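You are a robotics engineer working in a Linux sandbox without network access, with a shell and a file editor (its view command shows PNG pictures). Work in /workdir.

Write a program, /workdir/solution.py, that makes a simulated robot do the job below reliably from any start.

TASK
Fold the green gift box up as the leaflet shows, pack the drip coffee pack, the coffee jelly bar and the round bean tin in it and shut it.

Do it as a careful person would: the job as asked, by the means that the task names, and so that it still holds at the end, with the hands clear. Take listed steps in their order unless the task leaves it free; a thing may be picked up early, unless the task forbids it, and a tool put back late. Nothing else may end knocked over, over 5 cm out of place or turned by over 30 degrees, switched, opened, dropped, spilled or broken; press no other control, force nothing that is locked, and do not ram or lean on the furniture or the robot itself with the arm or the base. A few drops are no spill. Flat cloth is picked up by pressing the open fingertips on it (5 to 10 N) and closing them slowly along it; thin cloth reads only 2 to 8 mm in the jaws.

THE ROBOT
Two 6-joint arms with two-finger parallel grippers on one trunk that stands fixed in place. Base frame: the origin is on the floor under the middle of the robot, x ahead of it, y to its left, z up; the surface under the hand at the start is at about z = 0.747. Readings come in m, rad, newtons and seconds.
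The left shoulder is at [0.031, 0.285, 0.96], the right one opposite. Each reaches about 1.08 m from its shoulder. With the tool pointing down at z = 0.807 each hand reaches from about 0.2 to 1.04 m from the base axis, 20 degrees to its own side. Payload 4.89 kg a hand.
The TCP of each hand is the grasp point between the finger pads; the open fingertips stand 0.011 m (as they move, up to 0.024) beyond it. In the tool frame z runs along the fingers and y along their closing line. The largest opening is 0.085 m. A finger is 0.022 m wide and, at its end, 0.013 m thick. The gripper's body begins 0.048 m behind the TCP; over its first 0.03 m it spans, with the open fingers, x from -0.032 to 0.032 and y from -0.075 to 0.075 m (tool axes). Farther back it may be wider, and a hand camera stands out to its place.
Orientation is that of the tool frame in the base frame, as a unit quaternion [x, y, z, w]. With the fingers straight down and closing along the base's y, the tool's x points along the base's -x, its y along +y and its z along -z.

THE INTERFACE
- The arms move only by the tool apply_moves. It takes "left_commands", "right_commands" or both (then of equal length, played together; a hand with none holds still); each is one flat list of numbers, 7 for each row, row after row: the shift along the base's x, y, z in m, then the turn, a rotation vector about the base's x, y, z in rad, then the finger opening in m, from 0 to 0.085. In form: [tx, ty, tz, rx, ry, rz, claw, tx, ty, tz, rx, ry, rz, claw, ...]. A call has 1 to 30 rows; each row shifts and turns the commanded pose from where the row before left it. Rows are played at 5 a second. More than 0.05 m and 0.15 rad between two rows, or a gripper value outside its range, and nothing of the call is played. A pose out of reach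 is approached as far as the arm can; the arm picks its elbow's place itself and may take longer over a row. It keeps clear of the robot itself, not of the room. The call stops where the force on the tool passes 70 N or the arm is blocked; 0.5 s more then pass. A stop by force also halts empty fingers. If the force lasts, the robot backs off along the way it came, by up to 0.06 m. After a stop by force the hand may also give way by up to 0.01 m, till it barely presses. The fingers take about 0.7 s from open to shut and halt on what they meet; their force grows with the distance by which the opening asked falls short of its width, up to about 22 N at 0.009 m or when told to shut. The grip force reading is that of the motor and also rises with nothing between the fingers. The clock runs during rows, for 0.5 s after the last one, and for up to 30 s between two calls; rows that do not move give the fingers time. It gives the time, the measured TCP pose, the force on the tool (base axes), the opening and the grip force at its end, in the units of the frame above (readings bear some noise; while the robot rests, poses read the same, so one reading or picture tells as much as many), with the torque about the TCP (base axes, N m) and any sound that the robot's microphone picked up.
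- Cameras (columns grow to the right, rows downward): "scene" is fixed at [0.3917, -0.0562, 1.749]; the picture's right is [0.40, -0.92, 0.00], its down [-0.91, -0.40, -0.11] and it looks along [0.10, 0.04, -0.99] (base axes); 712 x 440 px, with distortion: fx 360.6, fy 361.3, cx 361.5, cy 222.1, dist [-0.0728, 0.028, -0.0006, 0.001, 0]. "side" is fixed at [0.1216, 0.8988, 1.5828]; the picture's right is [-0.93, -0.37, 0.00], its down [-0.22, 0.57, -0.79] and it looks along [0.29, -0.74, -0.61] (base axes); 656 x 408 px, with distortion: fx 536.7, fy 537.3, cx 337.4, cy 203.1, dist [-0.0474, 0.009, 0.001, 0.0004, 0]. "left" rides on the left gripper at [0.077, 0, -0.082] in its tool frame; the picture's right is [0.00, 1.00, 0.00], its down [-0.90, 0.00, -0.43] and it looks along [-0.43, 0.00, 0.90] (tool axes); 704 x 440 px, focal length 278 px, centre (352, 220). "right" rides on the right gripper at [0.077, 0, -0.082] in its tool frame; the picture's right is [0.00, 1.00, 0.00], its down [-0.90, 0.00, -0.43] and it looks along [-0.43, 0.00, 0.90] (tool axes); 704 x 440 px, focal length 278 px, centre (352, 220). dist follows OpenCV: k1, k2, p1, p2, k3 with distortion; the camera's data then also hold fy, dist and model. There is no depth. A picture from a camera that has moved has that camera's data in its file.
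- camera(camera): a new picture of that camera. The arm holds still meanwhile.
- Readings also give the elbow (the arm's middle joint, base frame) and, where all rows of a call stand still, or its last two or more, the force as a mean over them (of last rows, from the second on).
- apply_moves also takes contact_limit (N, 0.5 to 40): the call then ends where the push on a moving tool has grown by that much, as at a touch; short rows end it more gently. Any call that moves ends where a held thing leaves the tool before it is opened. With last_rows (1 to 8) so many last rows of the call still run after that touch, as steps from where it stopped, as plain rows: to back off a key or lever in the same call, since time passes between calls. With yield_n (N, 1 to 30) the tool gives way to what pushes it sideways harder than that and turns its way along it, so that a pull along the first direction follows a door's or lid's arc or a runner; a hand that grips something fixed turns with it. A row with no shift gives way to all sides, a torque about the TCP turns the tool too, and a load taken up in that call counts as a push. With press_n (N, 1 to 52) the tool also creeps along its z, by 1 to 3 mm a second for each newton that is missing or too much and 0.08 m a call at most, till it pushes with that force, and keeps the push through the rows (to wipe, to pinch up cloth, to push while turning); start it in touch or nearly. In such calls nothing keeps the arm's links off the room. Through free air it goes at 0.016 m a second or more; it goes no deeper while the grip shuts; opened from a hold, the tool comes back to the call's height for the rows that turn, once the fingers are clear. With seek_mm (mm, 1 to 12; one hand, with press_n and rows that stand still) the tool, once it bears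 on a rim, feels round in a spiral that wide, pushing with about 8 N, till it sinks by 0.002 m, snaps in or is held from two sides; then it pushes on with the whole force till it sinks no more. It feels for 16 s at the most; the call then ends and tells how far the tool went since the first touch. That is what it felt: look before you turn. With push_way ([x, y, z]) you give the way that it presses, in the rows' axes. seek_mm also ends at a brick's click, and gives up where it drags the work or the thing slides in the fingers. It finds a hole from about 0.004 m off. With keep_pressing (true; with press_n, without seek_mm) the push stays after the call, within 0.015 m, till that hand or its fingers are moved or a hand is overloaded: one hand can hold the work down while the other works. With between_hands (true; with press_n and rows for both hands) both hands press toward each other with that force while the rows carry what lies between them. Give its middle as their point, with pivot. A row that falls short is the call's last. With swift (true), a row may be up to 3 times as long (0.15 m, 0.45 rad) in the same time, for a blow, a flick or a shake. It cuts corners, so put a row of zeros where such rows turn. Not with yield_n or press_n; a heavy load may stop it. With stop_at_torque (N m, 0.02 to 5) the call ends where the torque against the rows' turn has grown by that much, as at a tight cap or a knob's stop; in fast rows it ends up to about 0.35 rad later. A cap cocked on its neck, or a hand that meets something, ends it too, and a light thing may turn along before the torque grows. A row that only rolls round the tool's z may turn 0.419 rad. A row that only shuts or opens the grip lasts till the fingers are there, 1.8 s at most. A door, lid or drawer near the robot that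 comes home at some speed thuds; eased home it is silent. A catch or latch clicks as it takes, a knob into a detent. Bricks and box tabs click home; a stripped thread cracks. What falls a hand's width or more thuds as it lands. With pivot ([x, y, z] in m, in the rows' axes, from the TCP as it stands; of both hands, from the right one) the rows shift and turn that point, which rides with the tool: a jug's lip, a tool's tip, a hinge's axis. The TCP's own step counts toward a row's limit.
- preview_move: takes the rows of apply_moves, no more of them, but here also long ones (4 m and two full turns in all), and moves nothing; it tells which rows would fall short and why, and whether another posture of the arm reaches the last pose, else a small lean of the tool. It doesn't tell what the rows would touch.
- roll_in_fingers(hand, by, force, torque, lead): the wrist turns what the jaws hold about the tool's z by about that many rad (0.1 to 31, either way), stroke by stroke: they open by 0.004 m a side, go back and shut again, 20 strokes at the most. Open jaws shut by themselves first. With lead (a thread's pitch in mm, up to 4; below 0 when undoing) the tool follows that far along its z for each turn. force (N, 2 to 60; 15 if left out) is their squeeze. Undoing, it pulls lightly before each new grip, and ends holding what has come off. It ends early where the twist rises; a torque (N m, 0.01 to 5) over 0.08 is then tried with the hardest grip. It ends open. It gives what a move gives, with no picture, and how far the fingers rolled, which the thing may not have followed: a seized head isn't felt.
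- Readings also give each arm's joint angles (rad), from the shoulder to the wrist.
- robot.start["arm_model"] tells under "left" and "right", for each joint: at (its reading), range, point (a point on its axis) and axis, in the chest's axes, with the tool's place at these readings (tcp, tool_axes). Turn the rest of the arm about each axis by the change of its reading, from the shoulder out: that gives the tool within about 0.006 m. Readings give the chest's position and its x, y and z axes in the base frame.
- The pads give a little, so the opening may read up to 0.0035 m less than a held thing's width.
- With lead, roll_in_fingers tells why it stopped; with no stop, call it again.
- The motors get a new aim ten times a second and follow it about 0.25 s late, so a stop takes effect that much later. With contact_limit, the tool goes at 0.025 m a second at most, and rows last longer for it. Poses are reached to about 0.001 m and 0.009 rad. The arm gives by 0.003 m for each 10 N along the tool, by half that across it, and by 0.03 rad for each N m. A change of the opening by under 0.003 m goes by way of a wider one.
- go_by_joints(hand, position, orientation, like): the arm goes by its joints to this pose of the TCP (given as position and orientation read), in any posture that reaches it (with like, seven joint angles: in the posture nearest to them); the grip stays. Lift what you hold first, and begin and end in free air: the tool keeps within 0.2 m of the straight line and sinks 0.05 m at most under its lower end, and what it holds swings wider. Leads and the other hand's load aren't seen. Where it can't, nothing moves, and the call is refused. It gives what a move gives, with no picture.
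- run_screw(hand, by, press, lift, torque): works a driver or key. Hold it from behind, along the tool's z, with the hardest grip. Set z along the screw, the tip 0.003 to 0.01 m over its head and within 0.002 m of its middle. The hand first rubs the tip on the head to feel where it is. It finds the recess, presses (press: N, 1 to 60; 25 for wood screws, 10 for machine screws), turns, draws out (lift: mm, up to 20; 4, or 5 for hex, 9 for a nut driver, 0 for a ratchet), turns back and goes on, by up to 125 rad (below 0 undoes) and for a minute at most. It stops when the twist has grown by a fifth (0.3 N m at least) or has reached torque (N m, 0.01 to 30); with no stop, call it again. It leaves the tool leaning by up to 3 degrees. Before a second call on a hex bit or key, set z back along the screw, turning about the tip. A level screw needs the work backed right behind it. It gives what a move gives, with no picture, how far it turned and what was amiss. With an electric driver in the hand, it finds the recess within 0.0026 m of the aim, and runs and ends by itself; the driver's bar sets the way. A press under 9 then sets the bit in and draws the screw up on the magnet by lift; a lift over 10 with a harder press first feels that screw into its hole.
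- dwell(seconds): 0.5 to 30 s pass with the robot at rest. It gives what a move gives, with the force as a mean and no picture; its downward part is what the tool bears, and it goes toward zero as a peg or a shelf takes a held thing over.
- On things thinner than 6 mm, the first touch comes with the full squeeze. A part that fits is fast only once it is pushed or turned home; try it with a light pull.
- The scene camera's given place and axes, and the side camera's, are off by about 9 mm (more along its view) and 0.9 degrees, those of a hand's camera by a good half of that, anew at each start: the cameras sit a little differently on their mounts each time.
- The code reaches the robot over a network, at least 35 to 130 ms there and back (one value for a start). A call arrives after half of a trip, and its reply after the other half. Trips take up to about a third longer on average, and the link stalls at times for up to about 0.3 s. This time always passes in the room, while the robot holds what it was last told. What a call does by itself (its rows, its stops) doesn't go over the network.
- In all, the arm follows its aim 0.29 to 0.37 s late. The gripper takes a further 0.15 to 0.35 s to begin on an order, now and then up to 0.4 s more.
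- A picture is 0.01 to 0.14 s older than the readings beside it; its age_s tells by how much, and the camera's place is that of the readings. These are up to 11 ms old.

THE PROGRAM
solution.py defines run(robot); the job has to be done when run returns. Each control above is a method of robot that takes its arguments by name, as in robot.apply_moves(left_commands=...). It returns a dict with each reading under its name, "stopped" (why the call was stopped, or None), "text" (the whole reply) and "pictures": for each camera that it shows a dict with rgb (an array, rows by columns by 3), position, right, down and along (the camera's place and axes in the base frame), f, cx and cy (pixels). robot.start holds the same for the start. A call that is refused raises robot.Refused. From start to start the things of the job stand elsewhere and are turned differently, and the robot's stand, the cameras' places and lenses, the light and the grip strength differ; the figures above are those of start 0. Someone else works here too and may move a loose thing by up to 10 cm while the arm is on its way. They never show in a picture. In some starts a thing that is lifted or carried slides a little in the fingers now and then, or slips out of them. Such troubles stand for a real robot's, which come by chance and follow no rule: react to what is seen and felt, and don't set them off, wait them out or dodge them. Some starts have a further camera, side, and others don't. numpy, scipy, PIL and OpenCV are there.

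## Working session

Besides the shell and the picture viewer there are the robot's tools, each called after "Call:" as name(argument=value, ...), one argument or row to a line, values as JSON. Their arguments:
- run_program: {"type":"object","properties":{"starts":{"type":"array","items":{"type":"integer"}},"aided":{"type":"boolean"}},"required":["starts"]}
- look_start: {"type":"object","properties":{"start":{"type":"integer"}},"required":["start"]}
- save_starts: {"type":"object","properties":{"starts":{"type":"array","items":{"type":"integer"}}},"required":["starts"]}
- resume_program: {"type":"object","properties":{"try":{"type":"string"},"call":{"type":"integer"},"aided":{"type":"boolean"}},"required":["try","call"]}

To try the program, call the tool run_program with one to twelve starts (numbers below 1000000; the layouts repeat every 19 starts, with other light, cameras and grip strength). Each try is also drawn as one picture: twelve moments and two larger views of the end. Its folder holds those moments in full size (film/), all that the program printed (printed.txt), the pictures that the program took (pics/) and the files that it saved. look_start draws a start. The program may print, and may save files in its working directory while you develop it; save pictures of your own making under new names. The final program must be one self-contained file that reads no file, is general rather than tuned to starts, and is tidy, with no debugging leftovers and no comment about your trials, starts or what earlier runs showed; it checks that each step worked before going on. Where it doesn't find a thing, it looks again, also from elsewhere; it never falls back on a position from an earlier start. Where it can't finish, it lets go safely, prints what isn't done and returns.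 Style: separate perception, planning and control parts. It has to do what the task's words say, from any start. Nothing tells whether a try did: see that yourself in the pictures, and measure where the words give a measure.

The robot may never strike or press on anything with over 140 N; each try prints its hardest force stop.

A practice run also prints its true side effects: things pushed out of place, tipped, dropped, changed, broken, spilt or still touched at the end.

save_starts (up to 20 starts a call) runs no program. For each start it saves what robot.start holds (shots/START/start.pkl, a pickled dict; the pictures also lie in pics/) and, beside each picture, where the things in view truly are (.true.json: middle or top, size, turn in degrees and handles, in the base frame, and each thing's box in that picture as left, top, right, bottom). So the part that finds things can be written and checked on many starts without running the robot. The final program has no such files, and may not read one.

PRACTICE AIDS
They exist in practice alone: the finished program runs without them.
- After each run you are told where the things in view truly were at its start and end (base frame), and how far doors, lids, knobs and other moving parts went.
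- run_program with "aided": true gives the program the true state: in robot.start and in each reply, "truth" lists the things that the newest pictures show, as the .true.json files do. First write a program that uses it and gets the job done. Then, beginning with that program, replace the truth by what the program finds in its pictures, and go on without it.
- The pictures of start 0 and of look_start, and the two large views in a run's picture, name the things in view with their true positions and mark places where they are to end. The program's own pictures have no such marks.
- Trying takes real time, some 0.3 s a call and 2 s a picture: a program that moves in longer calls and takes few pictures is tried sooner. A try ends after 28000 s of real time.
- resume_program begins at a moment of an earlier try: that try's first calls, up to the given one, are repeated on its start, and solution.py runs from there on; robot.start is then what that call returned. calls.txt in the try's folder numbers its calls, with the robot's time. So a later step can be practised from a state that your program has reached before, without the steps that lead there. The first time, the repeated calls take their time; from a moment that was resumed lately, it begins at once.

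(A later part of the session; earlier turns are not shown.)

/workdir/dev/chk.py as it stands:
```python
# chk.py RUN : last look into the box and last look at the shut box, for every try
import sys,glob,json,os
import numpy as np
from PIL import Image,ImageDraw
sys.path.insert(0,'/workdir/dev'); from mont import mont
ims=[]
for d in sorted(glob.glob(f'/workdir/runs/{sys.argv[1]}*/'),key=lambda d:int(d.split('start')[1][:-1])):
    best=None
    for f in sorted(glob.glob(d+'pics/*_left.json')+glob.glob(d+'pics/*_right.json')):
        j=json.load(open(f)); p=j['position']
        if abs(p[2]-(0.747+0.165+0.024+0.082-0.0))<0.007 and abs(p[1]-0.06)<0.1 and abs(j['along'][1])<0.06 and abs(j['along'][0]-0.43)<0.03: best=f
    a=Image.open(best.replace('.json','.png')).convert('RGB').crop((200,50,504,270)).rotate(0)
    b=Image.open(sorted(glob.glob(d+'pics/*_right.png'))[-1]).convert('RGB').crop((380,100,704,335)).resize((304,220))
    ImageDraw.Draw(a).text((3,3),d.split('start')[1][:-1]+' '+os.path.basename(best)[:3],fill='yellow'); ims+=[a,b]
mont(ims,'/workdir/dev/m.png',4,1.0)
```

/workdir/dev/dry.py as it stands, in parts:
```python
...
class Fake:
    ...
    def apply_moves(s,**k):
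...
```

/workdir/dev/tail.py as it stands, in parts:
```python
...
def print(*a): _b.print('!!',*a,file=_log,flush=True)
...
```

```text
truly, at the start (base frame, m): green gift box middle [0.391, -0.059, 0.748], turned -87.0 degrees; drip coffee pack middle [0.584, 0.166, 0.758], turned -165.0 degrees; green gift box inside top [0.395, -0.058, 0.749], turned -87.0 degrees; coffee jelly bar middle [0.552, 0.256, 0.757], turned 16.0 degrees; round bean tin middle [0.524, -0.28, 0.758], turned -25.0 degrees; leaflet middle [0.759, -0.46, 0.88], turned -90.0 degrees; green gift box right lid wing middle [0.573, -0.155, 0.748], turned to 0.0 degrees (shut 90.0, open 0.0); green gift box left lid wing middle [0.561, 0.058, 0.748], turned to 0.0 degrees (shut 90.0, open 0.0); green gift box right back ear middle [0.484, -0.167, 0.748], turned to 0.0 degrees (shut 90.0, open 0.0); green gift box left back ear middle [0.471, 0.059, 0.748], turned to 0.0 degrees (shut 90.0, open 0.0); green gift box tuck flap middle [0.649, -0.044, 0.748], turned to -0.0 degrees (shut 90.0, open 0.0); green gift box lid middle [0.566, -0.049, 0.748], turned to -0.0 degrees (shut 90.0, open 0.0); green gift box right inner wall middle [0.402, -0.249, 0.748], turned to 0.0 degrees (shut 90.0, open 0.0); green gift box right wall top middle [0.4, -0.216, 0.748], turned to 0.0 degrees (shut 90.0, open 0.0); green gift box left inner wall middle [0.38, 0.132, 0.748], turned to 0.0 degrees (shut 90.0, open 0.0); green gift box left wall top middle [0.382, 0.098, 0.748], turned to 0.0 degrees (shut 90.0, open 0.0)
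truly, at the end (base frame, m): green gift box middle [0.601, 0.032, 0.748], turned -91.0 degrees; drip coffee pack middle [0.602, 0.084, 0.76], turned 178.0 degrees; green gift box inside top [0.605, 0.032, 0.749], turned -91.0 degrees; coffee jelly bar middle [0.599, -0.029, 0.759], turned -4.0 degrees; round bean tin middle [0.596, 0.02, 0.76], turned -29.0 degrees; green gift box left wall top middle [0.603, 0.121, 0.812], turned to 88.7 degrees (shut 90.0, open 0.0); green gift box right wall top middle [0.599, -0.057, 0.812], turned to 88.9 degrees (shut 90.0, open 0.0); green gift box left lid wing middle [0.602, 0.115, 0.788], turned to 89.0 degrees (shut 90.0, open 0.0); green gift box right lid wing middle [0.599, -0.051, 0.788], turned to 89.0 degrees (shut 90.0, open 0.0); green gift box left outer wall middle [0.603, 0.123, 0.78], turned to 89.6 degrees (shut 90.0, open 0.0); green gift box right outer wall middle [0.599, -0.059, 0.78], turned to 89.6 degrees (shut 90.0, open 0.0); green gift box left inner wall middle [0.602, 0.118, 0.781], turned to 90.6 degrees (shut 90.0, open 0.0); green gift box left front ear middle [0.571, 0.121, 0.778], turned to 89.5 degrees (shut 90.0, open 0.0); green gift box right inner wall middle [0.599, -0.054, 0.781], turned to 90.5 degrees (shut 90.0, open 0.0); green gift box left back ear middle [0.634, 0.12, 0.778], turned to 89.5 degrees (shut 90.0, open 0.0); green gift box right back ear middle [0.63, -0.057, 0.778], turned to 89.5 degrees (shut 90.0, open 0.0)
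truly, parts that move: green gift box right lid wing turns from 90 (shut) to 0 (open) degrees: 0 at the start, -9.5 to 95.8 on the way, 89 at the end; green gift box left lid wing turns from 90 (shut) to 0 (open) degrees: 0 at the start, 0 to 92 on the way, 89 at the end; green gift box right back ear turns from 90 (shut) to 0 (open) degrees: 0 at the start, 0 to 137.4 on the way, 89.5 at the end; green gift box left back ear turns from 90 (shut) to 0 (open) degrees: 0 at the start, 0 to 141.2 on the way, 89.5 at the end; green gift box tuck flap turns from 90 (shut) to 0 (open) degrees: -0 at the start, -0 to 135.9 on the way, 90.4 at the end; green gift box lid turns from 90 (shut) to 0 (open) degrees: -0 at the start, -8.3 to 89.3 on the way, 89.3 at the end; green gift box right inner wall turns from 90 (shut) to 0 (open) degrees: 0 at the start, 0 to 107.4 on the way, 90.5 at the end; green gift box right wall top turns from 90 (shut) to 0 (open) degrees: 0 at the start, -0.4 to 102 on the way, 88.9 at the end
Trouble: stopped in row 7 (right hand): the held thing left the tool.
The box is folded, packed and shut.

start 381: the program ran to its end; ended at 784 s after 507 calls; force stops 0; side effects: none; picture: runs/102_start381/film.png
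truly, at the start (base frame, m): green gift box middle [0.687, -0.023, 0.748], turned -108.0 degrees; drip coffee pack middle [0.653, 0.31, 0.758], turned 94.0 degrees; green gift box inside top [0.691, -0.024, 0.749], turned -108.0 degrees; coffee jelly bar middle [0.779, 0.296, 0.757], turned -14.0 degrees; round bean tin middle [0.582, -0.368, 0.758], turned -103.0 degrees; green gift box right front ear middle [0.57, -0.104, 0.748], turned to -0.0 degrees (shut 90.0, open 0.0); green gift box right inner wall middle [0.628, -0.205, 0.748], turned to 0.0 degrees (shut 90.0, open 0.0); green gift box right wall top middle [0.639, -0.173, 0.748], turned to 0.0 degrees (shut 90.0, open 0.0); green gift box right outer wall middle [0.649, -0.14, 0.748], turned to -0.0 degrees (shut 90.0, open 0.0); green gift box front wall middle [0.604, 0.004, 0.748], turned to 0.0 degrees (shut 90.0, open 0.0); green gift box left front ear middle [0.64, 0.111, 0.748], turned to -0.0 degrees (shut 90.0, open 0.0); green gift box right back ear middle [0.735, -0.158, 0.748], turned to 0.0 degrees (shut 90.0, open 0.0); green gift box back wall middle [0.771, -0.05, 0.748], turned to -0.0 degrees (shut 90.0, open 0.0); green gift box left inner wall middle [0.746, 0.159, 0.748], turned to 0.0 degrees (shut 90.0, open 0.0); green gift box left wall top middle [0.736, 0.126, 0.748], turned to 0.0 degrees (shut 90.0, open 0.0); green gift box left outer wall middle [0.725, 0.094, 0.748], turned to -0.0 degrees (shut 90.0, open 0.0)
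truly, at the end (base frame, m): drip coffee pack middle [0.615, 0.118, 0.76], turned 180.0 degrees; green gift box inside top [0.613, 0.066, 0.749], turned -90.0 degrees; coffee jelly bar middle [0.61, 0.007, 0.759], turned 1.0 degrees; green gift box right wall top middle [0.61, -0.023, 0.812], turned to 88.0 degrees (shut 90.0, open 0.0); green gift box left wall top middle [0.609, 0.155, 0.812], turned to 88.3 degrees (shut 90.0, open 0.0); green gift box left lid wing middle [0.609, 0.149, 0.789], turned to 89.0 degrees (shut 90.0, open 0.0); green gift box right lid wing middle [0.609, -0.017, 0.789], turned to 89.0 degrees (shut 90.0, open 0.0); green gift box right outer wall middle [0.61, -0.025, 0.78], turned to 89.6 degrees (shut 90.0, open 0.0); green gift box left outer wall middle [0.609, 0.157, 0.78], turned to 89.6 degrees (shut 90.0, open 0.0); green gift box right inner wall middle [0.61, -0.02, 0.781], turned to 91.4 degrees (shut 90.0, open 0.0); green gift box left inner wall middle [0.609, 0.152, 0.781], turned to 91.1 degrees (shut 90.0, open 0.0); green gift box left back ear middle [0.64, 0.155, 0.778], turned to 89.5 degrees (shut 90.0, open 0.0); green gift box right front ear middle [0.578, -0.023, 0.778], turned to 89.5 degrees (shut 90.0, open 0.0); green gift box left front ear middle [0.578, 0.155, 0.778], turned to 89.5 degrees (shut 90.0, open 0.0); green gift box lid middle [0.61, 0.066, 0.813], turned to 89.3 degrees (shut 90.0, open 0.0); green gift box tuck flap middle [0.555, 0.066, 0.784], turned to 90.4 degrees (shut 90.0, open 0.0)
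truly, parts that move: green gift box right front ear turns from 90 (shut) to 0 (open) degrees: -0 at the start, -0 to 133.6 on the way, 89.5 at the end; green gift box right inner wall turns from 90 (shut) to 0 (open) degrees: 0 at the start, 0 to 92.1 on the way, 91.4 at the end; green gift box right wall top turns from 90 (shut) to 0 (open) degrees: 0 at the start, 0 to 103 on the way, 88 at the end; green gift box right outer wall turns from 90 (shut) to 0 (open) degrees: -0 at the start, -0.5 to 90.4 on the way, 89.6 at the end; green gift box front wall turns from 90 (shut) to 0 (open) degrees: 0 at the start, -24.9 to 136.6 on the way, 90.3 at the end; green gift box left front ear turns from 90 (shut) to 0 (open) degrees: -0 at the start, -0 to 135.3 on the way, 89.5 at the end; green gift box right back ear turns from 90 (shut) to 0 (open) degrees: 0 at the start, 0 to 136.8 on the way, 89.5 at the end; green gift box back wall turns from 90 (shut) to 0 (open) degrees: -0 at the start, -0.1 to 90.1 on the way, 90.1 at the end
Trouble: the coffee jelly bar is not in the fingers.
The box is folded, packed and shut.

start 382: the program ran to its end; ended at 829 s after 523 calls; force stops 0; side effects: none; picture: runs/102_start382/film.png
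truly, at the start (base frame, m): green gift box middle [0.577, 0.059, 0.748], turned -86.0 degrees; drip coffee pack middle [0.732, 0.291, 0.758], turned 34.0 degrees; green gift box inside top [0.581, 0.059, 0.749], turned -86.0 degrees; coffee jelly bar middle [0.576, 0.313, 0.758], turned 148.0 degrees; round bean tin middle [0.675, -0.263, 0.758], turned 147.0 degrees; green gift box right wall top middle [0.589, -0.098, 0.748], turned to -0.0 degrees (shut 90.0, open 0.0); green gift box right inner wall middle [0.591, -0.132, 0.748], turned to -0.0 degrees (shut 90.0, open 0.0); green gift box right outer wall middle [0.586, -0.064, 0.748], turned to -0.0 degrees (shut 90.0, open 0.0); green gift box right front ear middle [0.499, -0.061, 0.748], turned to -0.0 degrees (shut 90.0, open 0.0); green gift box left inner wall middle [0.562, 0.249, 0.748], turned to -0.0 degrees (shut 90.0, open 0.0); green gift box left back ear middle [0.654, 0.178, 0.748], turned to 0.0 degrees (shut 90.0, open 0.0); green gift box left wall top middle [0.565, 0.215, 0.748], turned to -0.0 degrees (shut 90.0, open 0.0); green gift box right back ear middle [0.671, -0.048, 0.748], turned to 0.0 degrees (shut 90.0, open 0.0); green gift box left lid wing middle [0.744, 0.178, 0.748], turned to 0.0 degrees (shut 90.0, open 0.0); green gift box left outer wall middle [0.567, 0.181, 0.748], turned to -0.0 degrees (shut 90.0, open 0.0); green gift box front wall middle [0.489, 0.052, 0.748], turned to -0.0 degrees (shut 90.0, open 0.0)
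truly, at the end (base frame, m): green gift box middle [0.601, 0.063, 0.748], turned -93.0 degrees; green gift box inside top [0.605, 0.063, 0.749], turned -93.0 degrees; round bean tin middle [0.599, 0.055, 0.76], turned 147.0 degrees; green gift box right wall top middle [0.597, -0.025, 0.812], turned to 88.2 degrees (shut 90.0, open 0.0); green gift box left wall top middle [0.605, 0.152, 0.812], turned to 88.3 degrees (shut 90.0, open 0.0); green gift box right lid wing middle [0.597, -0.02, 0.788], turned to 89.0 degrees (shut 90.0, open 0.0); green gift box left lid wing middle [0.605, 0.146, 0.788], turned to 89.0 degrees (shut 90.0, open 0.0); green gift box right outer wall middle [0.597, -0.028, 0.78], turned to 89.6 degrees (shut 90.0, open 0.0); green gift box left outer wall middle [0.605, 0.154, 0.78], turned to 89.6 degrees (shut 90.0, open 0.0); green gift box right inner wall middle [0.597, -0.023, 0.781], turned to 91.1 degrees (shut 90.0, open 0.0); green gift box left inner wall middle [0.605, 0.149, 0.781], turned to 91.0 degrees (shut 90.0, open 0.0); green gift box left front ear middle [0.574, 0.153, 0.779], turned to 89.5 degrees (shut 90.0, open 0.0); green gift box right back ear middle [0.628, -0.027, 0.778], turned to 89.5 degrees (shut 90.0, open 0.0); green gift box right front ear middle [0.565, -0.024, 0.779], turned to 89.5 degrees (shut 90.0, open 0.0); green gift box left back ear middle [0.636, 0.15, 0.778], turned to 89.5 degrees (shut 90.0, open 0.0); green gift box lid middle [0.602, 0.063, 0.812], turned to 90.0 degrees (shut 90.0, open 0.0)
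truly, parts that move: green gift box right wall top turns from 90 (shut) to 0 (open) degrees: -0 at the start, -0.4 to 102 on the way, 88.2 at the end; green gift box right inner wall turns from 90 (shut) to 0 (open) degrees: -0 at the start, -0 to 94.9 on the way, 91.1 at the end; green gift box right outer wall turns from 90 (shut) to 0 (open) degrees: -0 at the start, -0 to 92.7 on the way, 89.6 at the end; green gift box right front ear turns from 90 (shut) to 0 (open) degrees: -0 at the start, -0 to 138.2 on the way, 89.5 at the end; green gift box left inner wall turns from 90 (shut) to 0 (open) degrees: -0 at the start, -0 to 106.4 on the way, 91 at the end; green gift box left back ear turns from 90 (shut) to 0 (open) degrees: 0 at the start, 0 to 136.3 on the way, 89.5 at the end; green gift box left wall top turns from 90 (shut) to 0 (open) degrees: -0 at the start, -0 to 102.8 on the way, 88.3 at the end; green gift box right back ear turns from 90 (shut) to 0 (open) degrees: 0 at the start, 0 to 138.6 on the way, 89.5 at the end
The box is folded, packed and shut.

start 383: the program ran to its end; ended at 783 s after 497 calls; force stops 0; side effects: none; picture: runs/102_start383/film.png
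truly, at the start (base frame, m): green gift box middle [0.642, 0.098, 0.748], turned -72.0 degrees; drip coffee pack middle [0.875, 0.339, 0.758], turned 31.0 degrees; green gift box inside top [0.646, 0.099, 0.749], turned -72.0 degrees; coffee jelly bar middle [0.854, 0.203, 0.759], turned 39.0 degrees; round bean tin middle [0.691, -0.2, 0.758], turned 104.0 degrees; green gift box right front ear middle [0.595, -0.037, 0.748], turned to -0.0 degrees (shut 90.0, open 0.0); green gift box right inner wall middle [0.701, -0.084, 0.748], turned to -0.0 degrees (shut 90.0, open 0.0); green gift box right wall top middle [0.69, -0.052, 0.748], turned to -0.0 degrees (shut 90.0, open 0.0); green gift box left inner wall middle [0.584, 0.28, 0.748], turned to -0.0 degrees (shut 90.0, open 0.0); green gift box right outer wall middle [0.68, -0.019, 0.748], turned to -0.0 degrees (shut 90.0, open 0.0); green gift box left wall top middle [0.594, 0.247, 0.748], turned to -0.0 degrees (shut 90.0, open 0.0); green gift box left outer wall middle [0.604, 0.215, 0.748], turned to 0.0 degrees (shut 90.0, open 0.0); green gift box left front ear middle [0.525, 0.179, 0.748], turned to 0.0 degrees (shut 90.0, open 0.0); green gift box front wall middle [0.559, 0.071, 0.748], turned to 0.0 degrees (shut 90.0, open 0.0); green gift box left back ear middle [0.69, 0.232, 0.748], turned to 0.0 degrees (shut 90.0, open 0.0); green gift box right back ear middle [0.759, 0.016, 0.748], turned to 0.0 degrees (shut 90.0, open 0.0)
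truly, at the end (base frame, m): green gift box middle [0.604, 0.076, 0.748], turned -96.0 degrees; drip coffee pack middle [0.613, 0.128, 0.76], turned -7.0 degrees; green gift box inside top [0.608, 0.075, 0.749], turned -96.0 degrees; coffee jelly bar middle [0.6, 0.018, 0.759], turned -5.0 degrees; round bean tin middle [0.602, 0.067, 0.76], turned 95.0 degrees; green gift box right wall top middle [0.595, -0.013, 0.812], turned to 88.2 degrees (shut 90.0, open 0.0); green gift box left wall top middle [0.612, 0.164, 0.812], turned to 87.9 degrees (shut 90.0, open 0.0); green gift box right lid wing middle [0.597, -0.007, 0.787], turned to 89.1 degrees (shut 90.0, open 0.0); green gift box right outer wall middle [0.595, -0.015, 0.78], turned to 89.6 degrees (shut 90.0, open 0.0); green gift box left lid wing middle [0.613, 0.158, 0.787], turned to 89.1 degrees (shut 90.0, open 0.0); green gift box left outer wall middle [0.612, 0.166, 0.78], turned to 89.6 degrees (shut 90.0, open 0.0); green gift box right back ear middle [0.627, -0.016, 0.779], turned to 89.5 degrees (shut 90.0, open 0.0); green gift box right inner wall middle [0.595, -0.01, 0.781], turned to 91.2 degrees (shut 90.0, open 0.0); green gift box left front ear middle [0.581, 0.167, 0.779], turned to 89.5 degrees (shut 90.0, open 0.0); green gift box left inner wall middle [0.612, 0.161, 0.781], turned to 91.4 degrees (shut 90.0, open 0.0); green gift box right front ear middle [0.564, -0.01, 0.779], turned to 89.5 degrees (shut 90.0, open 0.0)
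truly, parts that move: green gift box right front ear turns from 90 (shut) to 0 (open) degrees: -0 at the start, -0 to 134.3 on the way, 89.5 at the end; green gift box right inner wall turns from 90 (shut) to 0 (open) degrees: -0 at the start, -0 to 107 on the way, 91.2 at the end; green gift box right wall top turns from 90 (shut) to 0 (open) degrees: -0 at the start, -0.3 to 96.2 on the way, 88.2 at the end; green gift box left inner wall turns from 90 (shut) to 0 (open) degrees: -0 at the start, -0 to 105.3 on the way, 91.4 at the end; green gift box right outer wall turns from 90 (shut) to 0 (open) degrees: -0 at the start, -0 to 92.1 on the way, 89.6 at the end; green gift box left wall top turns from 90 (shut) to 0 (open) degrees: -0 at the start, -0 to 94.6 on the way, 87.9 at the end; green gift box left outer wall turns from 90 (shut) to 0 (open) degrees: 0 at the start, 0 to 90.4 on the way, 89.6 at the end; green gift box left front ear turns from 90 (shut) to 0 (open) degrees: 0 at the start, 0 to 132.2 on the way, 89.5 at the end
The box is folded, packed and shut.

start 384: the program ran to its end; ended at 822 s after 541 calls; force stops 0; side effects: none; picture: runs/102_start384/film.png
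truly, at the start (base frame, m): green gift box middle [0.591, 0.075, 0.748], turned -53.0 degrees; drip coffee pack middle [0.657, 0.33, 0.759], turned -118.0 degrees; green gift box inside top [0.594, 0.078, 0.749], turned -53.0 degrees; coffee jelly bar middle [0.762, 0.303, 0.759], turned -56.0 degrees; round bean tin middle [0.691, -0.338, 0.758], turned 154.0 degrees; green gift box left inner wall middle [0.476, 0.228, 0.748], turned to -0.0 degrees (shut 90.0, open 0.0); green gift box left back ear middle [0.592, 0.218, 0.748], turned to 0.0 degrees (shut 90.0, open 0.0); green gift box left wall top middle [0.496, 0.201, 0.748], turned to -0.0 degrees (shut 90.0, open 0.0); green gift box left lid wing middle [0.668, 0.266, 0.748], turned to -0.0 degrees (shut 90.0, open 0.0); green gift box left outer wall middle [0.517, 0.174, 0.748], turned to 0.0 degrees (shut 90.0, open 0.0); green gift box left front ear middle [0.454, 0.114, 0.748], turned to 0.0 degrees (shut 90.0, open 0.0); green gift box back wall middle [0.661, 0.128, 0.748], turned to -0.0 degrees (shut 90.0, open 0.0); green gift box lid middle [0.731, 0.18, 0.748], turned to 0.0 degrees (shut 90.0, open 0.0); green gift box right front ear middle [0.589, -0.067, 0.748], turned to -0.0 degrees (shut 90.0, open 0.0); green gift box tuck flap middle [0.798, 0.23, 0.748], turned to -0.0 degrees (shut 90.0, open 0.0); green gift box front wall middle [0.52, 0.023, 0.748], turned to -0.0 degrees (shut 90.0, open 0.0)
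truly, at the end (base frame, m): green gift box middle [0.607, 0.079, 0.748], turned -92.0 degrees; drip coffee pack middle [0.613, 0.13, 0.76], turned 178.0 degrees; green gift box inside top [0.611, 0.079, 0.749], turned -92.0 degrees; coffee jelly bar middle [0.609, 0.02, 0.759], turned -2.0 degrees; round bean tin middle [0.605, 0.068, 0.76], turned 153.0 degrees; green gift box left wall top middle [0.61, 0.168, 0.812], turned to 88.5 degrees (shut 90.0, open 0.0); green gift box right wall top middle [0.603, -0.009, 0.812], turned to 88.4 degrees (shut 90.0, open 0.0); green gift box left lid wing middle [0.608, 0.162, 0.789], turned to 89.0 degrees (shut 90.0, open 0.0); green gift box right lid wing middle [0.602, -0.004, 0.789], turned to 89.0 degrees (shut 90.0, open 0.0); green gift box left outer wall middle [0.61, 0.17, 0.78], turned to 89.6 degrees (shut 90.0, open 0.0); green gift box right outer wall middle [0.603, -0.012, 0.78], turned to 89.6 degrees (shut 90.0, open 0.0); green gift box left inner wall middle [0.61, 0.165, 0.781], turned to 90.9 degrees (shut 90.0, open 0.0); green gift box left front ear middle [0.578, 0.169, 0.779], turned to 89.5 degrees (shut 90.0, open 0.0); green gift box right inner wall middle [0.603, -0.007, 0.781], turned to 90.9 degrees (shut 90.0, open 0.0); green gift box left back ear middle [0.64, 0.167, 0.778], turned to 89.5 degrees (shut 90.0, open 0.0); green gift box right back ear middle [0.634, -0.01, 0.778], turned to 89.5 degrees (shut 90.0, open 0.0)
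truly, parts that move: green gift box left inner wall turns from 90 (shut) to 0 (open) degrees: -0 at the start, -0 to 97 on the way, 90.9 at the end; green gift box left back ear turns from 90 (shut) to 0 (open) degrees: 0 at the start, 0 to 138.7 on the way, 89.5 at the end; green gift box left wall top turns from 90 (shut) to 0 (open) degrees: -0 at the start, -0.1 to 103.3 on the way, 88.5 at the end; green gift box left lid wing turns from 90 (shut) to 0 (open) degrees: -0 at the start, -0 to 94.1 on the way, 89 at the end; green gift box left outer wall turns from 90 (shut) to 0 (open) degrees: 0 at the start, -0.7 to 91.4 on the way, 89.6 at the end; green gift box left front ear turns from 90 (shut) to 0 (open) degrees: 0 at the start, 0 to 134.9 on the way, 89.5 at the end; green gift box back wall turns from 90 (shut) to 0 (open) degrees: -0 at the start, -0.1 to 91.2 on the way, 91.2 at the end; green gift box lid turns from 90 (shut) to 0 (open) degrees: 0 at the start, -6.9 to 87.8 on the way, 87.8 at the end
The box is folded, packed and shut.

start 385: the program ran to its end; ended at 747 s after 448 calls; force stops 0; side effects: none; picture: runs/102_start385/film.png
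truly, at the start (base frame, m): green gift box middle [0.719, 0.025, 0.748], turned 125.0 degrees; drip coffee pack middle [0.633, 0.453, 0.758], turned 66.0 degrees; green gift box inside top [0.715, 0.022, 0.749], turned 125.0 degrees; coffee jelly bar middle [0.96, 0.32, 0.757], turned -126.0 degrees; round bean tin middle [0.655, -0.379, 0.758], turned 170.0 degrees; green gift box left lid wing middle [0.637, -0.164, 0.748], turned to 0.0 degrees (shut 90.0, open 0.0); green gift box left back ear middle [0.714, -0.118, 0.748], turned to 0.0 degrees (shut 90.0, open 0.0); green gift box lid middle [0.576, -0.077, 0.748], turned to -0.0 degrees (shut 90.0, open 0.0); green gift box tuck flap middle [0.508, -0.125, 0.748], turned to -0.0 degrees (shut 90.0, open 0.0); green gift box back wall middle [0.647, -0.026, 0.748], turned to -0.0 degrees (shut 90.0, open 0.0); green gift box left outer wall middle [0.79, -0.076, 0.748], turned to -0.0 degrees (shut 90.0, open 0.0); green gift box left wall top middle [0.81, -0.104, 0.748], turned to 0.0 degrees (shut 90.0, open 0.0); green gift box left inner wall middle [0.829, -0.131, 0.748], turned to 0.0 degrees (shut 90.0, open 0.0); green gift box right lid wing middle [0.514, 0.01, 0.748], turned to 0.0 degrees (shut 90.0, open 0.0); green gift box right inner wall middle [0.608, 0.18, 0.748], turned to 0.0 degrees (shut 90.0, open 0.0); green gift box right back ear middle [0.583, 0.067, 0.748], turned to 0.0 degrees (shut 90.0, open 0.0)
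truly, at the end (base frame, m): green gift box middle [0.658, 0.074, 0.748], turned -96.0 degrees; drip coffee pack middle [0.666, 0.126, 0.76], turned -6.0 degrees; green gift box inside top [0.662, 0.074, 0.749], turned -96.0 degrees; coffee jelly bar middle [0.654, 0.016, 0.759], turned 175.0 degrees; round bean tin middle [0.658, 0.066, 0.76], turned 166.0 degrees; green gift box right wall top middle [0.65, -0.014, 0.812], turned to 89.0 degrees (shut 90.0, open 0.0); green gift box left wall top middle [0.667, 0.162, 0.812], turned to 87.4 degrees (shut 90.0, open 0.0); green gift box right lid wing middle [0.651, -0.009, 0.787], turned to 89.1 degrees (shut 90.0, open 0.0); green gift box left lid wing middle [0.667, 0.156, 0.787], turned to 89.1 degrees (shut 90.0, open 0.0); green gift box right outer wall middle [0.649, -0.017, 0.78], turned to 89.6 degrees (shut 90.0, open 0.0); green gift box left outer wall middle [0.667, 0.165, 0.78], turned to 89.6 degrees (shut 90.0, open 0.0); green gift box right back ear middle [0.681, -0.017, 0.778], turned to 89.5 degrees (shut 90.0, open 0.0); green gift box left front ear middle [0.636, 0.165, 0.779], turned to 89.5 degrees (shut 90.0, open 0.0); green gift box right inner wall middle [0.65, -0.011, 0.781], turned to 90.3 degrees (shut 90.0, open 0.0); green gift box left inner wall middle [0.667, 0.16, 0.781], turned to 91.9 degrees (shut 90.0, open 0.0); green gift box right front ear middle [0.618, -0.011, 0.779], turned to 89.5 degrees (shut 90.0, open 0.0)
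truly, parts that move: green gift box left lid wing turns from 90 (shut) to 0 (open) degrees: 0 at the start, 0 to 93.6 on the way, 89.1 at the end; green gift box left back ear turns from 90 (shut) to 0 (open) degrees: 0 at the start, 0 to 137.8 on the way, 89.5 at the end; green gift box lid turns from 90 (shut) to 0 (open) degrees: -0 at the start, -6.9 to 91.5 on the way, 91.5 at the end; green gift box tuck flap turns from 90 (shut) to 0 (open) degrees: -0 at the start, -0 to 139.3 on the way, 88 at the end; green gift box back wall turns from 90 (shut) to 0 (open) degrees: -0 at the start, -0.1 to 133.6 on the way, 89.9 at the end; green gift box left outer wall turns from 90 (shut) to 0 (open) degrees: -0 at the start, -0 to 91 on the way, 89.6 at the end; green gift box left wall top turns from 90 (shut) to 0 (open) degrees: 0 at the start, -0.1 to 102.7 on the way, 87.4 at the end; green gift box left inner wall turns from 90 (shut) to 0 (open) degrees: 0 at the start, 0 to 93 on the way, 91.9 at the end
The box is folded, packed and shut.

start 386: the program ran to its end; ended at 767 s after 476 calls; force stops 0; side effects: none; picture: runs/102_start386/film.png
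truly, at the start (base frame, m): green gift box middle [0.684, 0.066, 0.748], turned -46.0 degrees; drip coffee pack middle [0.8, 0.398, 0.758], turned -82.0 degrees; green gift box inside top [0.687, 0.069, 0.749], turned -46.0 degrees; coffee jelly bar middle [0.888, 0.399, 0.757], turned -110.0 degrees; round bean tin middle [0.766, -0.199, 0.758], turned 126.0 degrees; green gift box front wall middle [0.621, 0.005, 0.748], turned to 0.0 degrees (shut 90.0, open 0.0); green gift box left lid wing middle [0.735, 0.265, 0.748], turned to 0.0 degrees (shut 90.0, open 0.0); green gift box right front ear middle [0.701, -0.075, 0.748], turned to -0.0 degrees (shut 90.0, open 0.0); green gift box left front ear middle [0.543, 0.087, 0.748], turned to -0.0 degrees (shut 90.0, open 0.0); green gift box left back ear middle [0.666, 0.208, 0.748], turned to 0.0 degrees (shut 90.0, open 0.0); green gift box left inner wall middle [0.55, 0.203, 0.748], turned to -0.0 degrees (shut 90.0, open 0.0); green gift box left wall top middle [0.574, 0.179, 0.748], turned to -0.0 degrees (shut 90.0, open 0.0); green gift box right outer wall middle [0.77, -0.022, 0.748], turned to -0.0 degrees (shut 90.0, open 0.0); green gift box right wall top middle [0.794, -0.046, 0.748], turned to 0.0 degrees (shut 90.0, open 0.0); green gift box left outer wall middle [0.598, 0.154, 0.748], turned to -0.0 degrees (shut 90.0, open 0.0); green gift box right inner wall middle [0.817, -0.07, 0.748], turned to 0.0 degrees (shut 90.0, open 0.0)
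truly, at the end (base frame, m): green gift box middle [0.66, 0.069, 0.748], turned -94.0 degrees; drip coffee pack middle [0.664, 0.119, 0.76], turned -5.0 degrees; green gift box inside top [0.664, 0.069, 0.749], turned -94.0 degrees; coffee jelly bar middle [0.653, 0.014, 0.759], turned 175.0 degrees; round bean tin middle [0.659, 0.058, 0.76], turned 122.0 degrees; green gift box right wall top middle [0.654, -0.019, 0.812], turned to 88.7 degrees (shut 90.0, open 0.0); green gift box left wall top middle [0.667, 0.158, 0.812], turned to 88.3 degrees (shut 90.0, open 0.0); green gift box right lid wing middle [0.656, -0.013, 0.787], turned to 89.0 degrees (shut 90.0, open 0.0); green gift box right outer wall middle [0.654, -0.021, 0.78], turned to 89.6 degrees (shut 90.0, open 0.0); green gift box right back ear middle [0.685, -0.021, 0.779], turned to 89.5 degrees (shut 90.0, open 0.0); green gift box right inner wall middle [0.654, -0.016, 0.781], turned to 90.6 degrees (shut 90.0, open 0.0); green gift box left lid wing middle [0.668, 0.152, 0.787], turned to 89.0 degrees (shut 90.0, open 0.0); green gift box left outer wall middle [0.667, 0.16, 0.78], turned to 89.6 degrees (shut 90.0, open 0.0); green gift box right front ear middle [0.623, -0.017, 0.778], turned to 89.5 degrees (shut 90.0, open 0.0); green gift box left inner wall middle [0.667, 0.155, 0.781], turned to 91.0 degrees (shut 90.0, open 0.0); green gift box left front ear middle [0.636, 0.16, 0.778], turned to 89.5 degrees (shut 90.0, open 0.0)
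truly, parts that move: green gift box front wall turns from 90 (shut) to 0 (open) degrees: 0 at the start, -26 to 134.6 on the way, 90 at the end; green gift box left lid wing turns from 90 (shut) to 0 (open) degrees: 0 at the start, -0.8 to 97 on the way, 89 at the end; green gift box right front ear turns from 90 (shut) to 0 (open) degrees: -0 at the start, -0 to 139.1 on the way, 89.5 at the end; green gift box left front ear turns from 90 (shut) to 0 (open) degrees: -0 at the start, -0.3 to 136.8 on the way, 89.5 at the end; green gift box left back ear turns from 90 (shut) to 0 (open) degrees: 0 at the start, 0 to 138.5 on the way, 89.5 at the end; green gift box left inner wall turns from 90 (shut) to 0 (open) degrees: -0 at the start, -0 to 105.5 on the way, 91 at the end; green gift box left wall top turns from 90 (shut) to 0 (open) degrees: -0 at the start, -0.1 to 101.2 on the way, 88.3 at the end; green gift box right outer wall turns from 90 (shut) to 0 (open) degrees: -0 at the start, -0 to 96.2 on the way, 89.6 at the end
The box is folded, packed and shut.
```

```bash
cd /workdir; python3 dev/chk.py 102; grep -n -i "force\|stop" runs/102_start379/calls.txt | head; sed -n 1,70p runs/102_start379/calls.txt | cut -c1-200
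```

```text
1 4.2 s apply_moves
2 4.3 s camera
3 4.4 s camera
4 8.5 s apply_moves
5 8.6 s camera
6 11.2 s apply_moves
7 11.2 s camera
8 11.3 s camera
9 16.2 s apply_moves
10 16.3 s camera
11 18.9 s apply_moves
12 19.0 s camera
13 19.1 s camera
14 19.2 s camera
15 19.3 s camera
16 23.4 s camera
17 23.5 s camera
18 23.6 s camera
19 26.6 s apply_moves
20 26.7 s camera
21 28.1 s apply_moves
22 28.2 s camera
23 29.5 s apply_moves
24 31.2 s apply_moves
25 33.2 s apply_moves
26 34.3 s apply_moves
27 36.2 s apply_moves
28 39.3 s apply_moves
29 41.2 s apply_moves
30 42.4 s apply_moves
31 43.5 s apply_moves
32 45.2 s apply_moves
33 45.3 s camera
34 45.4 s camera
35 45.5 s camera
36 46.5 s camera
37 46.6 s camera
38 46.7 s camera
39 49.6 s apply_moves
40 49.7 s camera
41 51.2 s apply_moves
42 51.3 s camera
43 52.7 s apply_moves
44 54.4 s apply_moves
45 56.6 s apply_moves
46 57.7 s apply_moves
47 59.0 s apply_moves
48 62.1 s apply_moves
49 64.0 s apply_moves
50 65.4 s apply_moves
51 66.5 s apply_moves
52 68.2 s apply_moves
53 68.3 s camera
54 68.4 s camera
55 68.6 s camera
56 69.5 s camera
57 69.7 s camera
58 69.8 s camera
59 73.7 s apply_moves
60 73.8 s camera
61 73.9 s camera
62 74.0 s camera
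63 76.0 s apply_moves
64 77.0 s apply_moves
65 79.1 s apply_moves
66 80.2 s apply_moves
67 81.6 s apply_moves
68 82.8 s apply_moves
69 83.7 s go_by_joints
70 85.4 s apply_moves
```

View /workdir/dev/m.png

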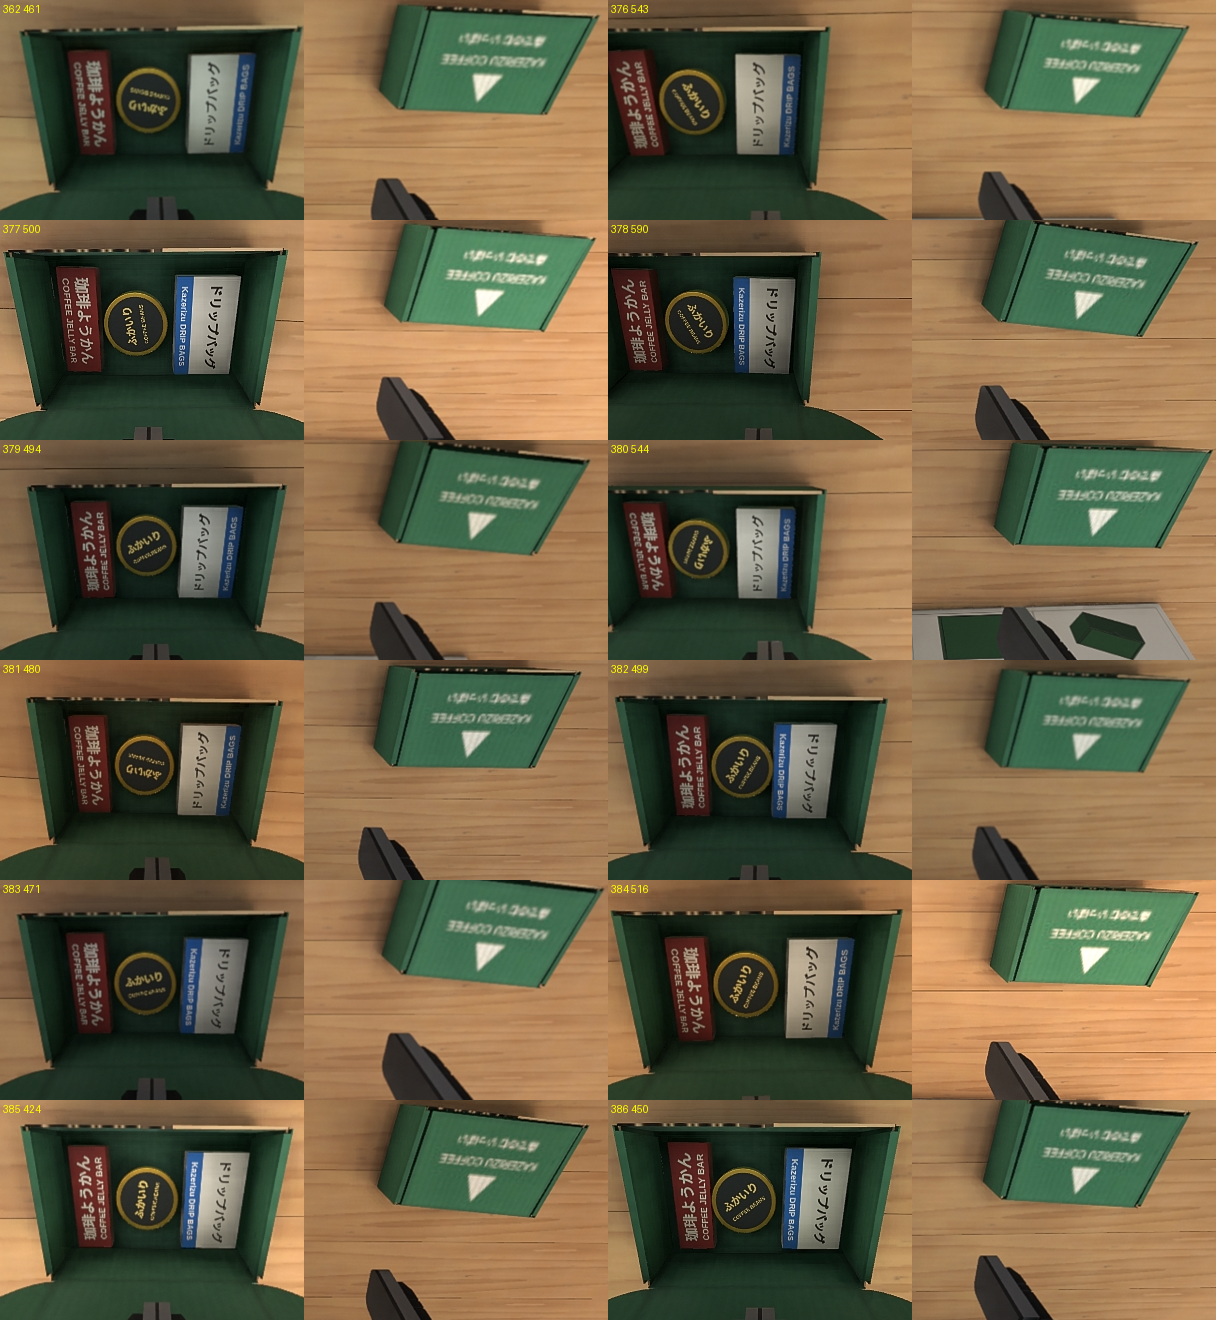

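```bash
cd /workdir; cat > solution.py <<'E'
def run(robot):
    s=robot.start
    print('START', s.get('stopped'), s['left_position'], s['left_force'], s['right_force'], s['left_joint angles'])
    print([l for l in s['text'].split('\n') if 'stop' in l or 'heard' in l])
E
ls runs/102_start379/pics | sed -n 1,40p | tr '\n' ' '
```

```text
000_left.json 000_left.png 000_right.json 000_right.png 000_scene.json 000_scene.png 000_side.json 000_side.png 002_left.json 002_left.png 003_right.json 003_right.png 006_left.json 006_left.png 008_right.json 008_right.png 009_left.json 009_left.png 012_right.json 012_right.png 014_scene.json 014_scene.png 015_right.json 015_right.png 016_left.json 016_left.png 017_side.json 017_side.png 018_scene.json 018_scene.png 019_left.json 019_left.png 020_right.json 020_right.png 022_left.json 022_left.png 024_left.json 024_left.png 038_scene.json 038_scene.png 
```

Call:
resume_program(
  try="102_start379",
  call=67,
)

```text
start 379: the program ran to its end; ended at 84 s after 0 calls; force stops 0; side effects: gift is still touched; picture: runs/103_start379/film.png
truly, at the start (base frame, m): green gift box middle [0.549, 0.041, 0.748], turned -150.0 degrees; drip coffee pack middle [0.638, 0.278, 0.758], turned 162.0 degrees; green gift box inside top [0.551, 0.038, 0.749], turned -150.0 degrees; coffee jelly bar middle [0.491, 0.367, 0.757], turned 136.0 degrees; round bean tin middle [0.599, -0.309, 0.758], turned 116.0 degrees; green gift box right lid wing middle [0.546, -0.164, 0.748], turned to 0.0 degrees (shut 90.0, open 0.0); green gift box right back ear middle [0.495, -0.09, 0.748], turned to 0.0 degrees (shut 90.0, open 0.0); green gift box lid middle [0.637, -0.109, 0.748], turned to -0.0 degrees (shut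 90.0, open 0.0); green gift box back wall middle [0.593, -0.034, 0.748], turned to -0.0 degrees (shut 90.0, open 0.0); green gift box tuck flap middle [0.68, -0.181, 0.748], turned to -0.0 degrees (shut 90.0, open 0.0); green gift box right outer wall middle [0.443, -0.021, 0.748], turned to -0.0 degrees (shut 90.0, open 0.0); green gift box right wall top middle [0.413, -0.038, 0.748], turned to -0.0 degrees (shut 90.0, open 0.0); green gift box right inner wall middle [0.384, -0.056, 0.748], turned to -0.0 degrees (shut 90.0, open 0.0); green gift box left lid wing middle [0.73, -0.056, 0.748], turned to 0.0 degrees (shut 90.0, open 0.0); green gift box left back ear middle [0.69, 0.024, 0.748], turned to 0.0 degrees (shut 90.0, open 0.0); green gift box left front ear middle [0.602, 0.173, 0.748], turned to -0.0 degrees (shut 90.0, open 0.0)
truly, at the end (base frame, m): green gift box middle [0.549, 0.041, 0.748], turned -150.0 degrees; drip coffee pack middle [0.69, 0.353, 0.758], turned -180.0 degrees; green gift box inside top [0.551, 0.038, 0.749], turned -150.0 degrees; coffee jelly bar middle [0.488, 0.417, 0.757], turned 180.0 degrees; round bean tin middle [0.599, -0.309, 0.758], turned 116.0 degrees; green gift box back wall middle [0.594, -0.034, 0.748], turned to 0.0 degrees (shut 90.0, open 0.0); green gift box front wall middle [0.504, 0.117, 0.748], turned to -0.0 degrees (shut 90.0, open 0.0); green gift box left back ear middle [0.69, 0.024, 0.748], turned to 0.0 degrees (shut 90.0, open 0.0); green gift box left front ear middle [0.603, 0.173, 0.748], turned to -0.0 degrees (shut 90.0, open 0.0); green gift box left outer wall middle [0.655, 0.104, 0.748], turned to 0.0 degrees (shut 90.0, open 0.0); green gift box lid middle [0.638, -0.109, 0.748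], turned to -0.0 degrees (shut 90.0, open 0.0); green gift box left wall top middle [0.684, 0.121, 0.748], turned to -0.0 degrees (shut 90.0, open 0.0); green gift box left lid wing middle [0.73, -0.056, 0.748], turned to 0.0 degrees (shut 90.0, open 0.0); green gift box right back ear middle [0.495, -0.09, 0.748], turned to 0.0 degrees (shut 90.0, open 0.0); green gift box right front ear middle [0.407, 0.059, 0.748], turned to -0.0 degrees (shut 90.0, open 0.0); green gift box right outer wall middle [0.443, -0.021, 0.748], turned to 0.0 degrees (shut 90.0, open 0.0)
truly, parts that move: green gift box right lid wing turns from 90 (shut) to 0 (open) degrees: 0 at the start, 0 to 0 on the way, 0 at the end; green gift box right back ear turns from 90 (shut) to 0 (open) degrees: 0 at the start, 0 to 0 on the way, 0 at the end; green gift box lid turns from 90 (shut) to 0 (open) degrees: -0 at the start, -0 to -0 on the way, -0 at the end; green gift box back wall turns from 90 (shut) to 0 (open) degrees: -0 at the start, -0 to -0 on the way, 0 at the end; green gift box tuck flap turns from 90 (shut) to 0 (open) degrees: -0 at the start, -0 to -0 on the way, -0 at the end; green gift box right outer wall turns from 90 (shut) to 0 (open) degrees: -0 at the start, -0 to -0 on the way, 0 at the end; green gift box right wall top turns from 90 (shut) to 0 (open) degrees: -0 at the start, -0 to -0 on the way, -0 at the end; green gift box right inner wall turns from 90 (shut) to 0 (open) degrees: -0 at the start, -0 to -0 on the way, -0 at the end
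START None [0.5097, 0.1761, 0.7709] [-1.1, 3.8, 8.5] [-2.9, -1.5, 12.3] [0.234, 0.447, 0.0, 2.126, 2.571, 1.574, -0.805]
[]
```

```bash
cd /workdir; cat > solution.py <<'E'
import numpy as np
def run(robot):
    r=robot.start; z0=0.747-0.004+0.024; rng=np.random.default_rng(0)
    for n,count in((3,120),(2,40)):
        stops=0; fs=[]
        for i in range(count):
            up=0.016 if not r['stopped'] else z0+0.016-r['left_position'][2]
            d=rng.uniform(-0.0005,0.0005,2)
            robot.apply_moves(left_commands=[d[0],d[1],up,0,0,0,0]+[0]*7)
            r=robot.apply_moves(left_commands=[-d[0]/n,-d[1]/n,-0.016/n,0,0,0,0]*n+[0]*7)
            fs.append(r['left_force'][2])
            if r['stopped']: stops+=1; print(n,i,r['stopped'][:90],r['left_position'],r['left_force'])
        print('rows',n,'stops',stops,'of',count,'Fz',np.percentile(fs,[0,50,100]))
    robot.apply_moves(left_commands=[0,0,0.04,0,0,0,0],right_commands=[0,0,0.04,0,0,0,0])
E
```

```text
(no output)
```

Call:
resume_program(
  try="102_start379",
  call=67,
)

```text
start 379: the program ran to its end; ended at 504 s after 321 calls; force stops 0; side effects: none; picture: runs/104_start379/film.png
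truly, at the start (base frame, m): green gift box middle [0.549, 0.041, 0.748], turned -150.0 degrees; drip coffee pack middle [0.638, 0.278, 0.758], turned 162.0 degrees; green gift box inside top [0.551, 0.038, 0.749], turned -150.0 degrees; coffee jelly bar middle [0.491, 0.367, 0.757], turned 136.0 degrees; round bean tin middle [0.599, -0.309, 0.758], turned 116.0 degrees; green gift box right lid wing middle [0.546, -0.164, 0.748], turned to 0.0 degrees (shut 90.0, open 0.0); green gift box right back ear middle [0.495, -0.09, 0.748], turned to 0.0 degrees (shut 90.0, open 0.0); green gift box lid middle [0.637, -0.109, 0.748], turned to -0.0 degrees (shut 90.0, open 0.0); green gift box back wall middle [0.593, -0.034, 0.748], turned to -0.0 degrees (shut 90.0, open 0.0); green gift box tuck flap middle [0.68, -0.181, 0.748], turned to -0.0 degrees (shut 90.0, open 0.0); green gift box right outer wall middle [0.443, -0.021, 0.748], turned to -0.0 degrees (shut 90.0, open 0.0); green gift box right wall top middle [0.413, -0.038, 0.748], turned to -0.0 degrees (shut 90.0, open 0.0); green gift box right inner wall middle [0.384, -0.056, 0.748], turned to -0.0 degrees (shut 90.0, open 0.0); green gift box left lid wing middle [0.73, -0.056, 0.748], turned to 0.0 degrees (shut 90.0, open 0.0); green gift box left back ear middle [0.69, 0.024, 0.748], turned to 0.0 degrees (shut 90.0, open 0.0); green gift box left front ear middle [0.602, 0.173, 0.748], turned to -0.0 degrees (shut 90.0, open 0.0)
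truly, at the end (base frame, m): green gift box middle [0.549, 0.042, 0.748], turned -150.0 degrees; drip coffee pack middle [0.69, 0.353, 0.758], turned -180.0 degrees; green gift box inside top [0.551, 0.038, 0.749], turned -150.0 degrees; coffee jelly bar middle [0.488, 0.417, 0.757], turned 180.0 degrees; round bean tin middle [0.599, -0.309, 0.758], turned 116.0 degrees; green gift box back wall middle [0.594, -0.034, 0.748], turned to 0.0 degrees (shut 90.0, open 0.0); green gift box front wall middle [0.505, 0.117, 0.748], turned to -0.0 degrees (shut 90.0, open 0.0); green gift box left back ear middle [0.691, 0.024, 0.748], turned to 0.0 degrees (shut 90.0, open 0.0); green gift box left front ear middle [0.603, 0.173, 0.748], turned to 0.0 degrees (shut 90.0, open 0.0); green gift box left outer wall middle [0.655, 0.104, 0.748], turned to 0.0 degrees (shut 90.0, open 0.0); green gift box lid middle [0.638, -0.109, 0.748], turned to -0.0 degrees (shut 90.0, open 0.0); green gift box left wall top middle [0.685, 0.121, 0.748], turned to -0.0 degrees (shut 90.0, open 0.0); green gift box right back ear middle [0.496, -0.09, 0.748], turned to 0.0 degrees (shut 90.0, open 0.0); green gift box left lid wing middle [0.73, -0.056, 0.748], turned to 0.0 degrees (shut 90.0, open 0.0); green gift box right outer wall middle [0.443, -0.021, 0.748], turned to 0.0 degrees (shut 90.0, open 0.0); green gift box right front ear middle [0.408, 0.059, 0.748], turned to -0.0 degrees (shut 90.0, open 0.0)
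truly, parts that move: green gift box right lid wing turns from 90 (shut) to 0 (open) degrees: 0 at the start, 0 to 0 on the way, 0 at the end; green gift box right back ear turns from 90 (shut) to 0 (open) degrees: 0 at the start, 0 to 0 on the way, 0 at the end; green gift box lid turns from 90 (shut) to 0 (open) degrees: -0 at the start, -0 to -0 on the way, -0 at the end; green gift box back wall turns from 90 (shut) to 0 (open) degrees: -0 at the start, -0 to -0 on the way, 0 at the end; green gift box tuck flap turns from 90 (shut) to 0 (open) degrees: -0 at the start, -0 to -0 on the way, -0 at the end; green gift box right outer wall turns from 90 (shut) to 0 (open) degrees: -0 at the start, -0 to -0 on the way, 0 at the end; green gift box right wall top turns from 90 (shut) to 0 (open) degrees: -0 at the start, -0 to -0 on the way, -0 at the end; green gift box right inner wall turns from 90 (shut) to 0 (open) degrees: -0 at the start, -0 to -0 on the way, -0 at the end
rows 3 stops 0 of 120 Fz [-1.1  0.2 10.7]
rows 2 stops 0 of 40 Fz [-0.7  0.   1. ]
```

```bash
cd /workdir; cat > solution.py <<'E'
import numpy as np
def run(robot):
    z0=0.747-0.004+0.024; rng=np.random.default_rng(0)
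    for n,count in((3,80),(2,30)):
        stops=0; fs=[]
        for i in range(count):
            d=rng.uniform(-0.0005,0.0005,2)
            r=robot.apply_moves(left_commands=[d[0],d[1],0.016,0,0,0,0]+[0]*14)
            down=r['left_position'][2]-z0
            if i<3: print('down',down)
            r=robot.apply_moves(left_commands=[-d[0]/n,-d[1]/n,-down/n,0,0,0,0]*n+[0]*7)
            fs.append(r['left_force'][2])
            if r['stopped']: stops+=1; print(n,i,r['stopped'][:90],r['left_position'],r['left_force'])
        print('rows',n,'stops',stops,'of',count,'Fz',np.percentile(fs,[0,50,100]),'down',down)
    robot.apply_moves(left_commands=[0,0,0.04,0,0,0,0],right_commands=[0,0,0.04,0,0,0,0])
E
```

```text
(no output)
```

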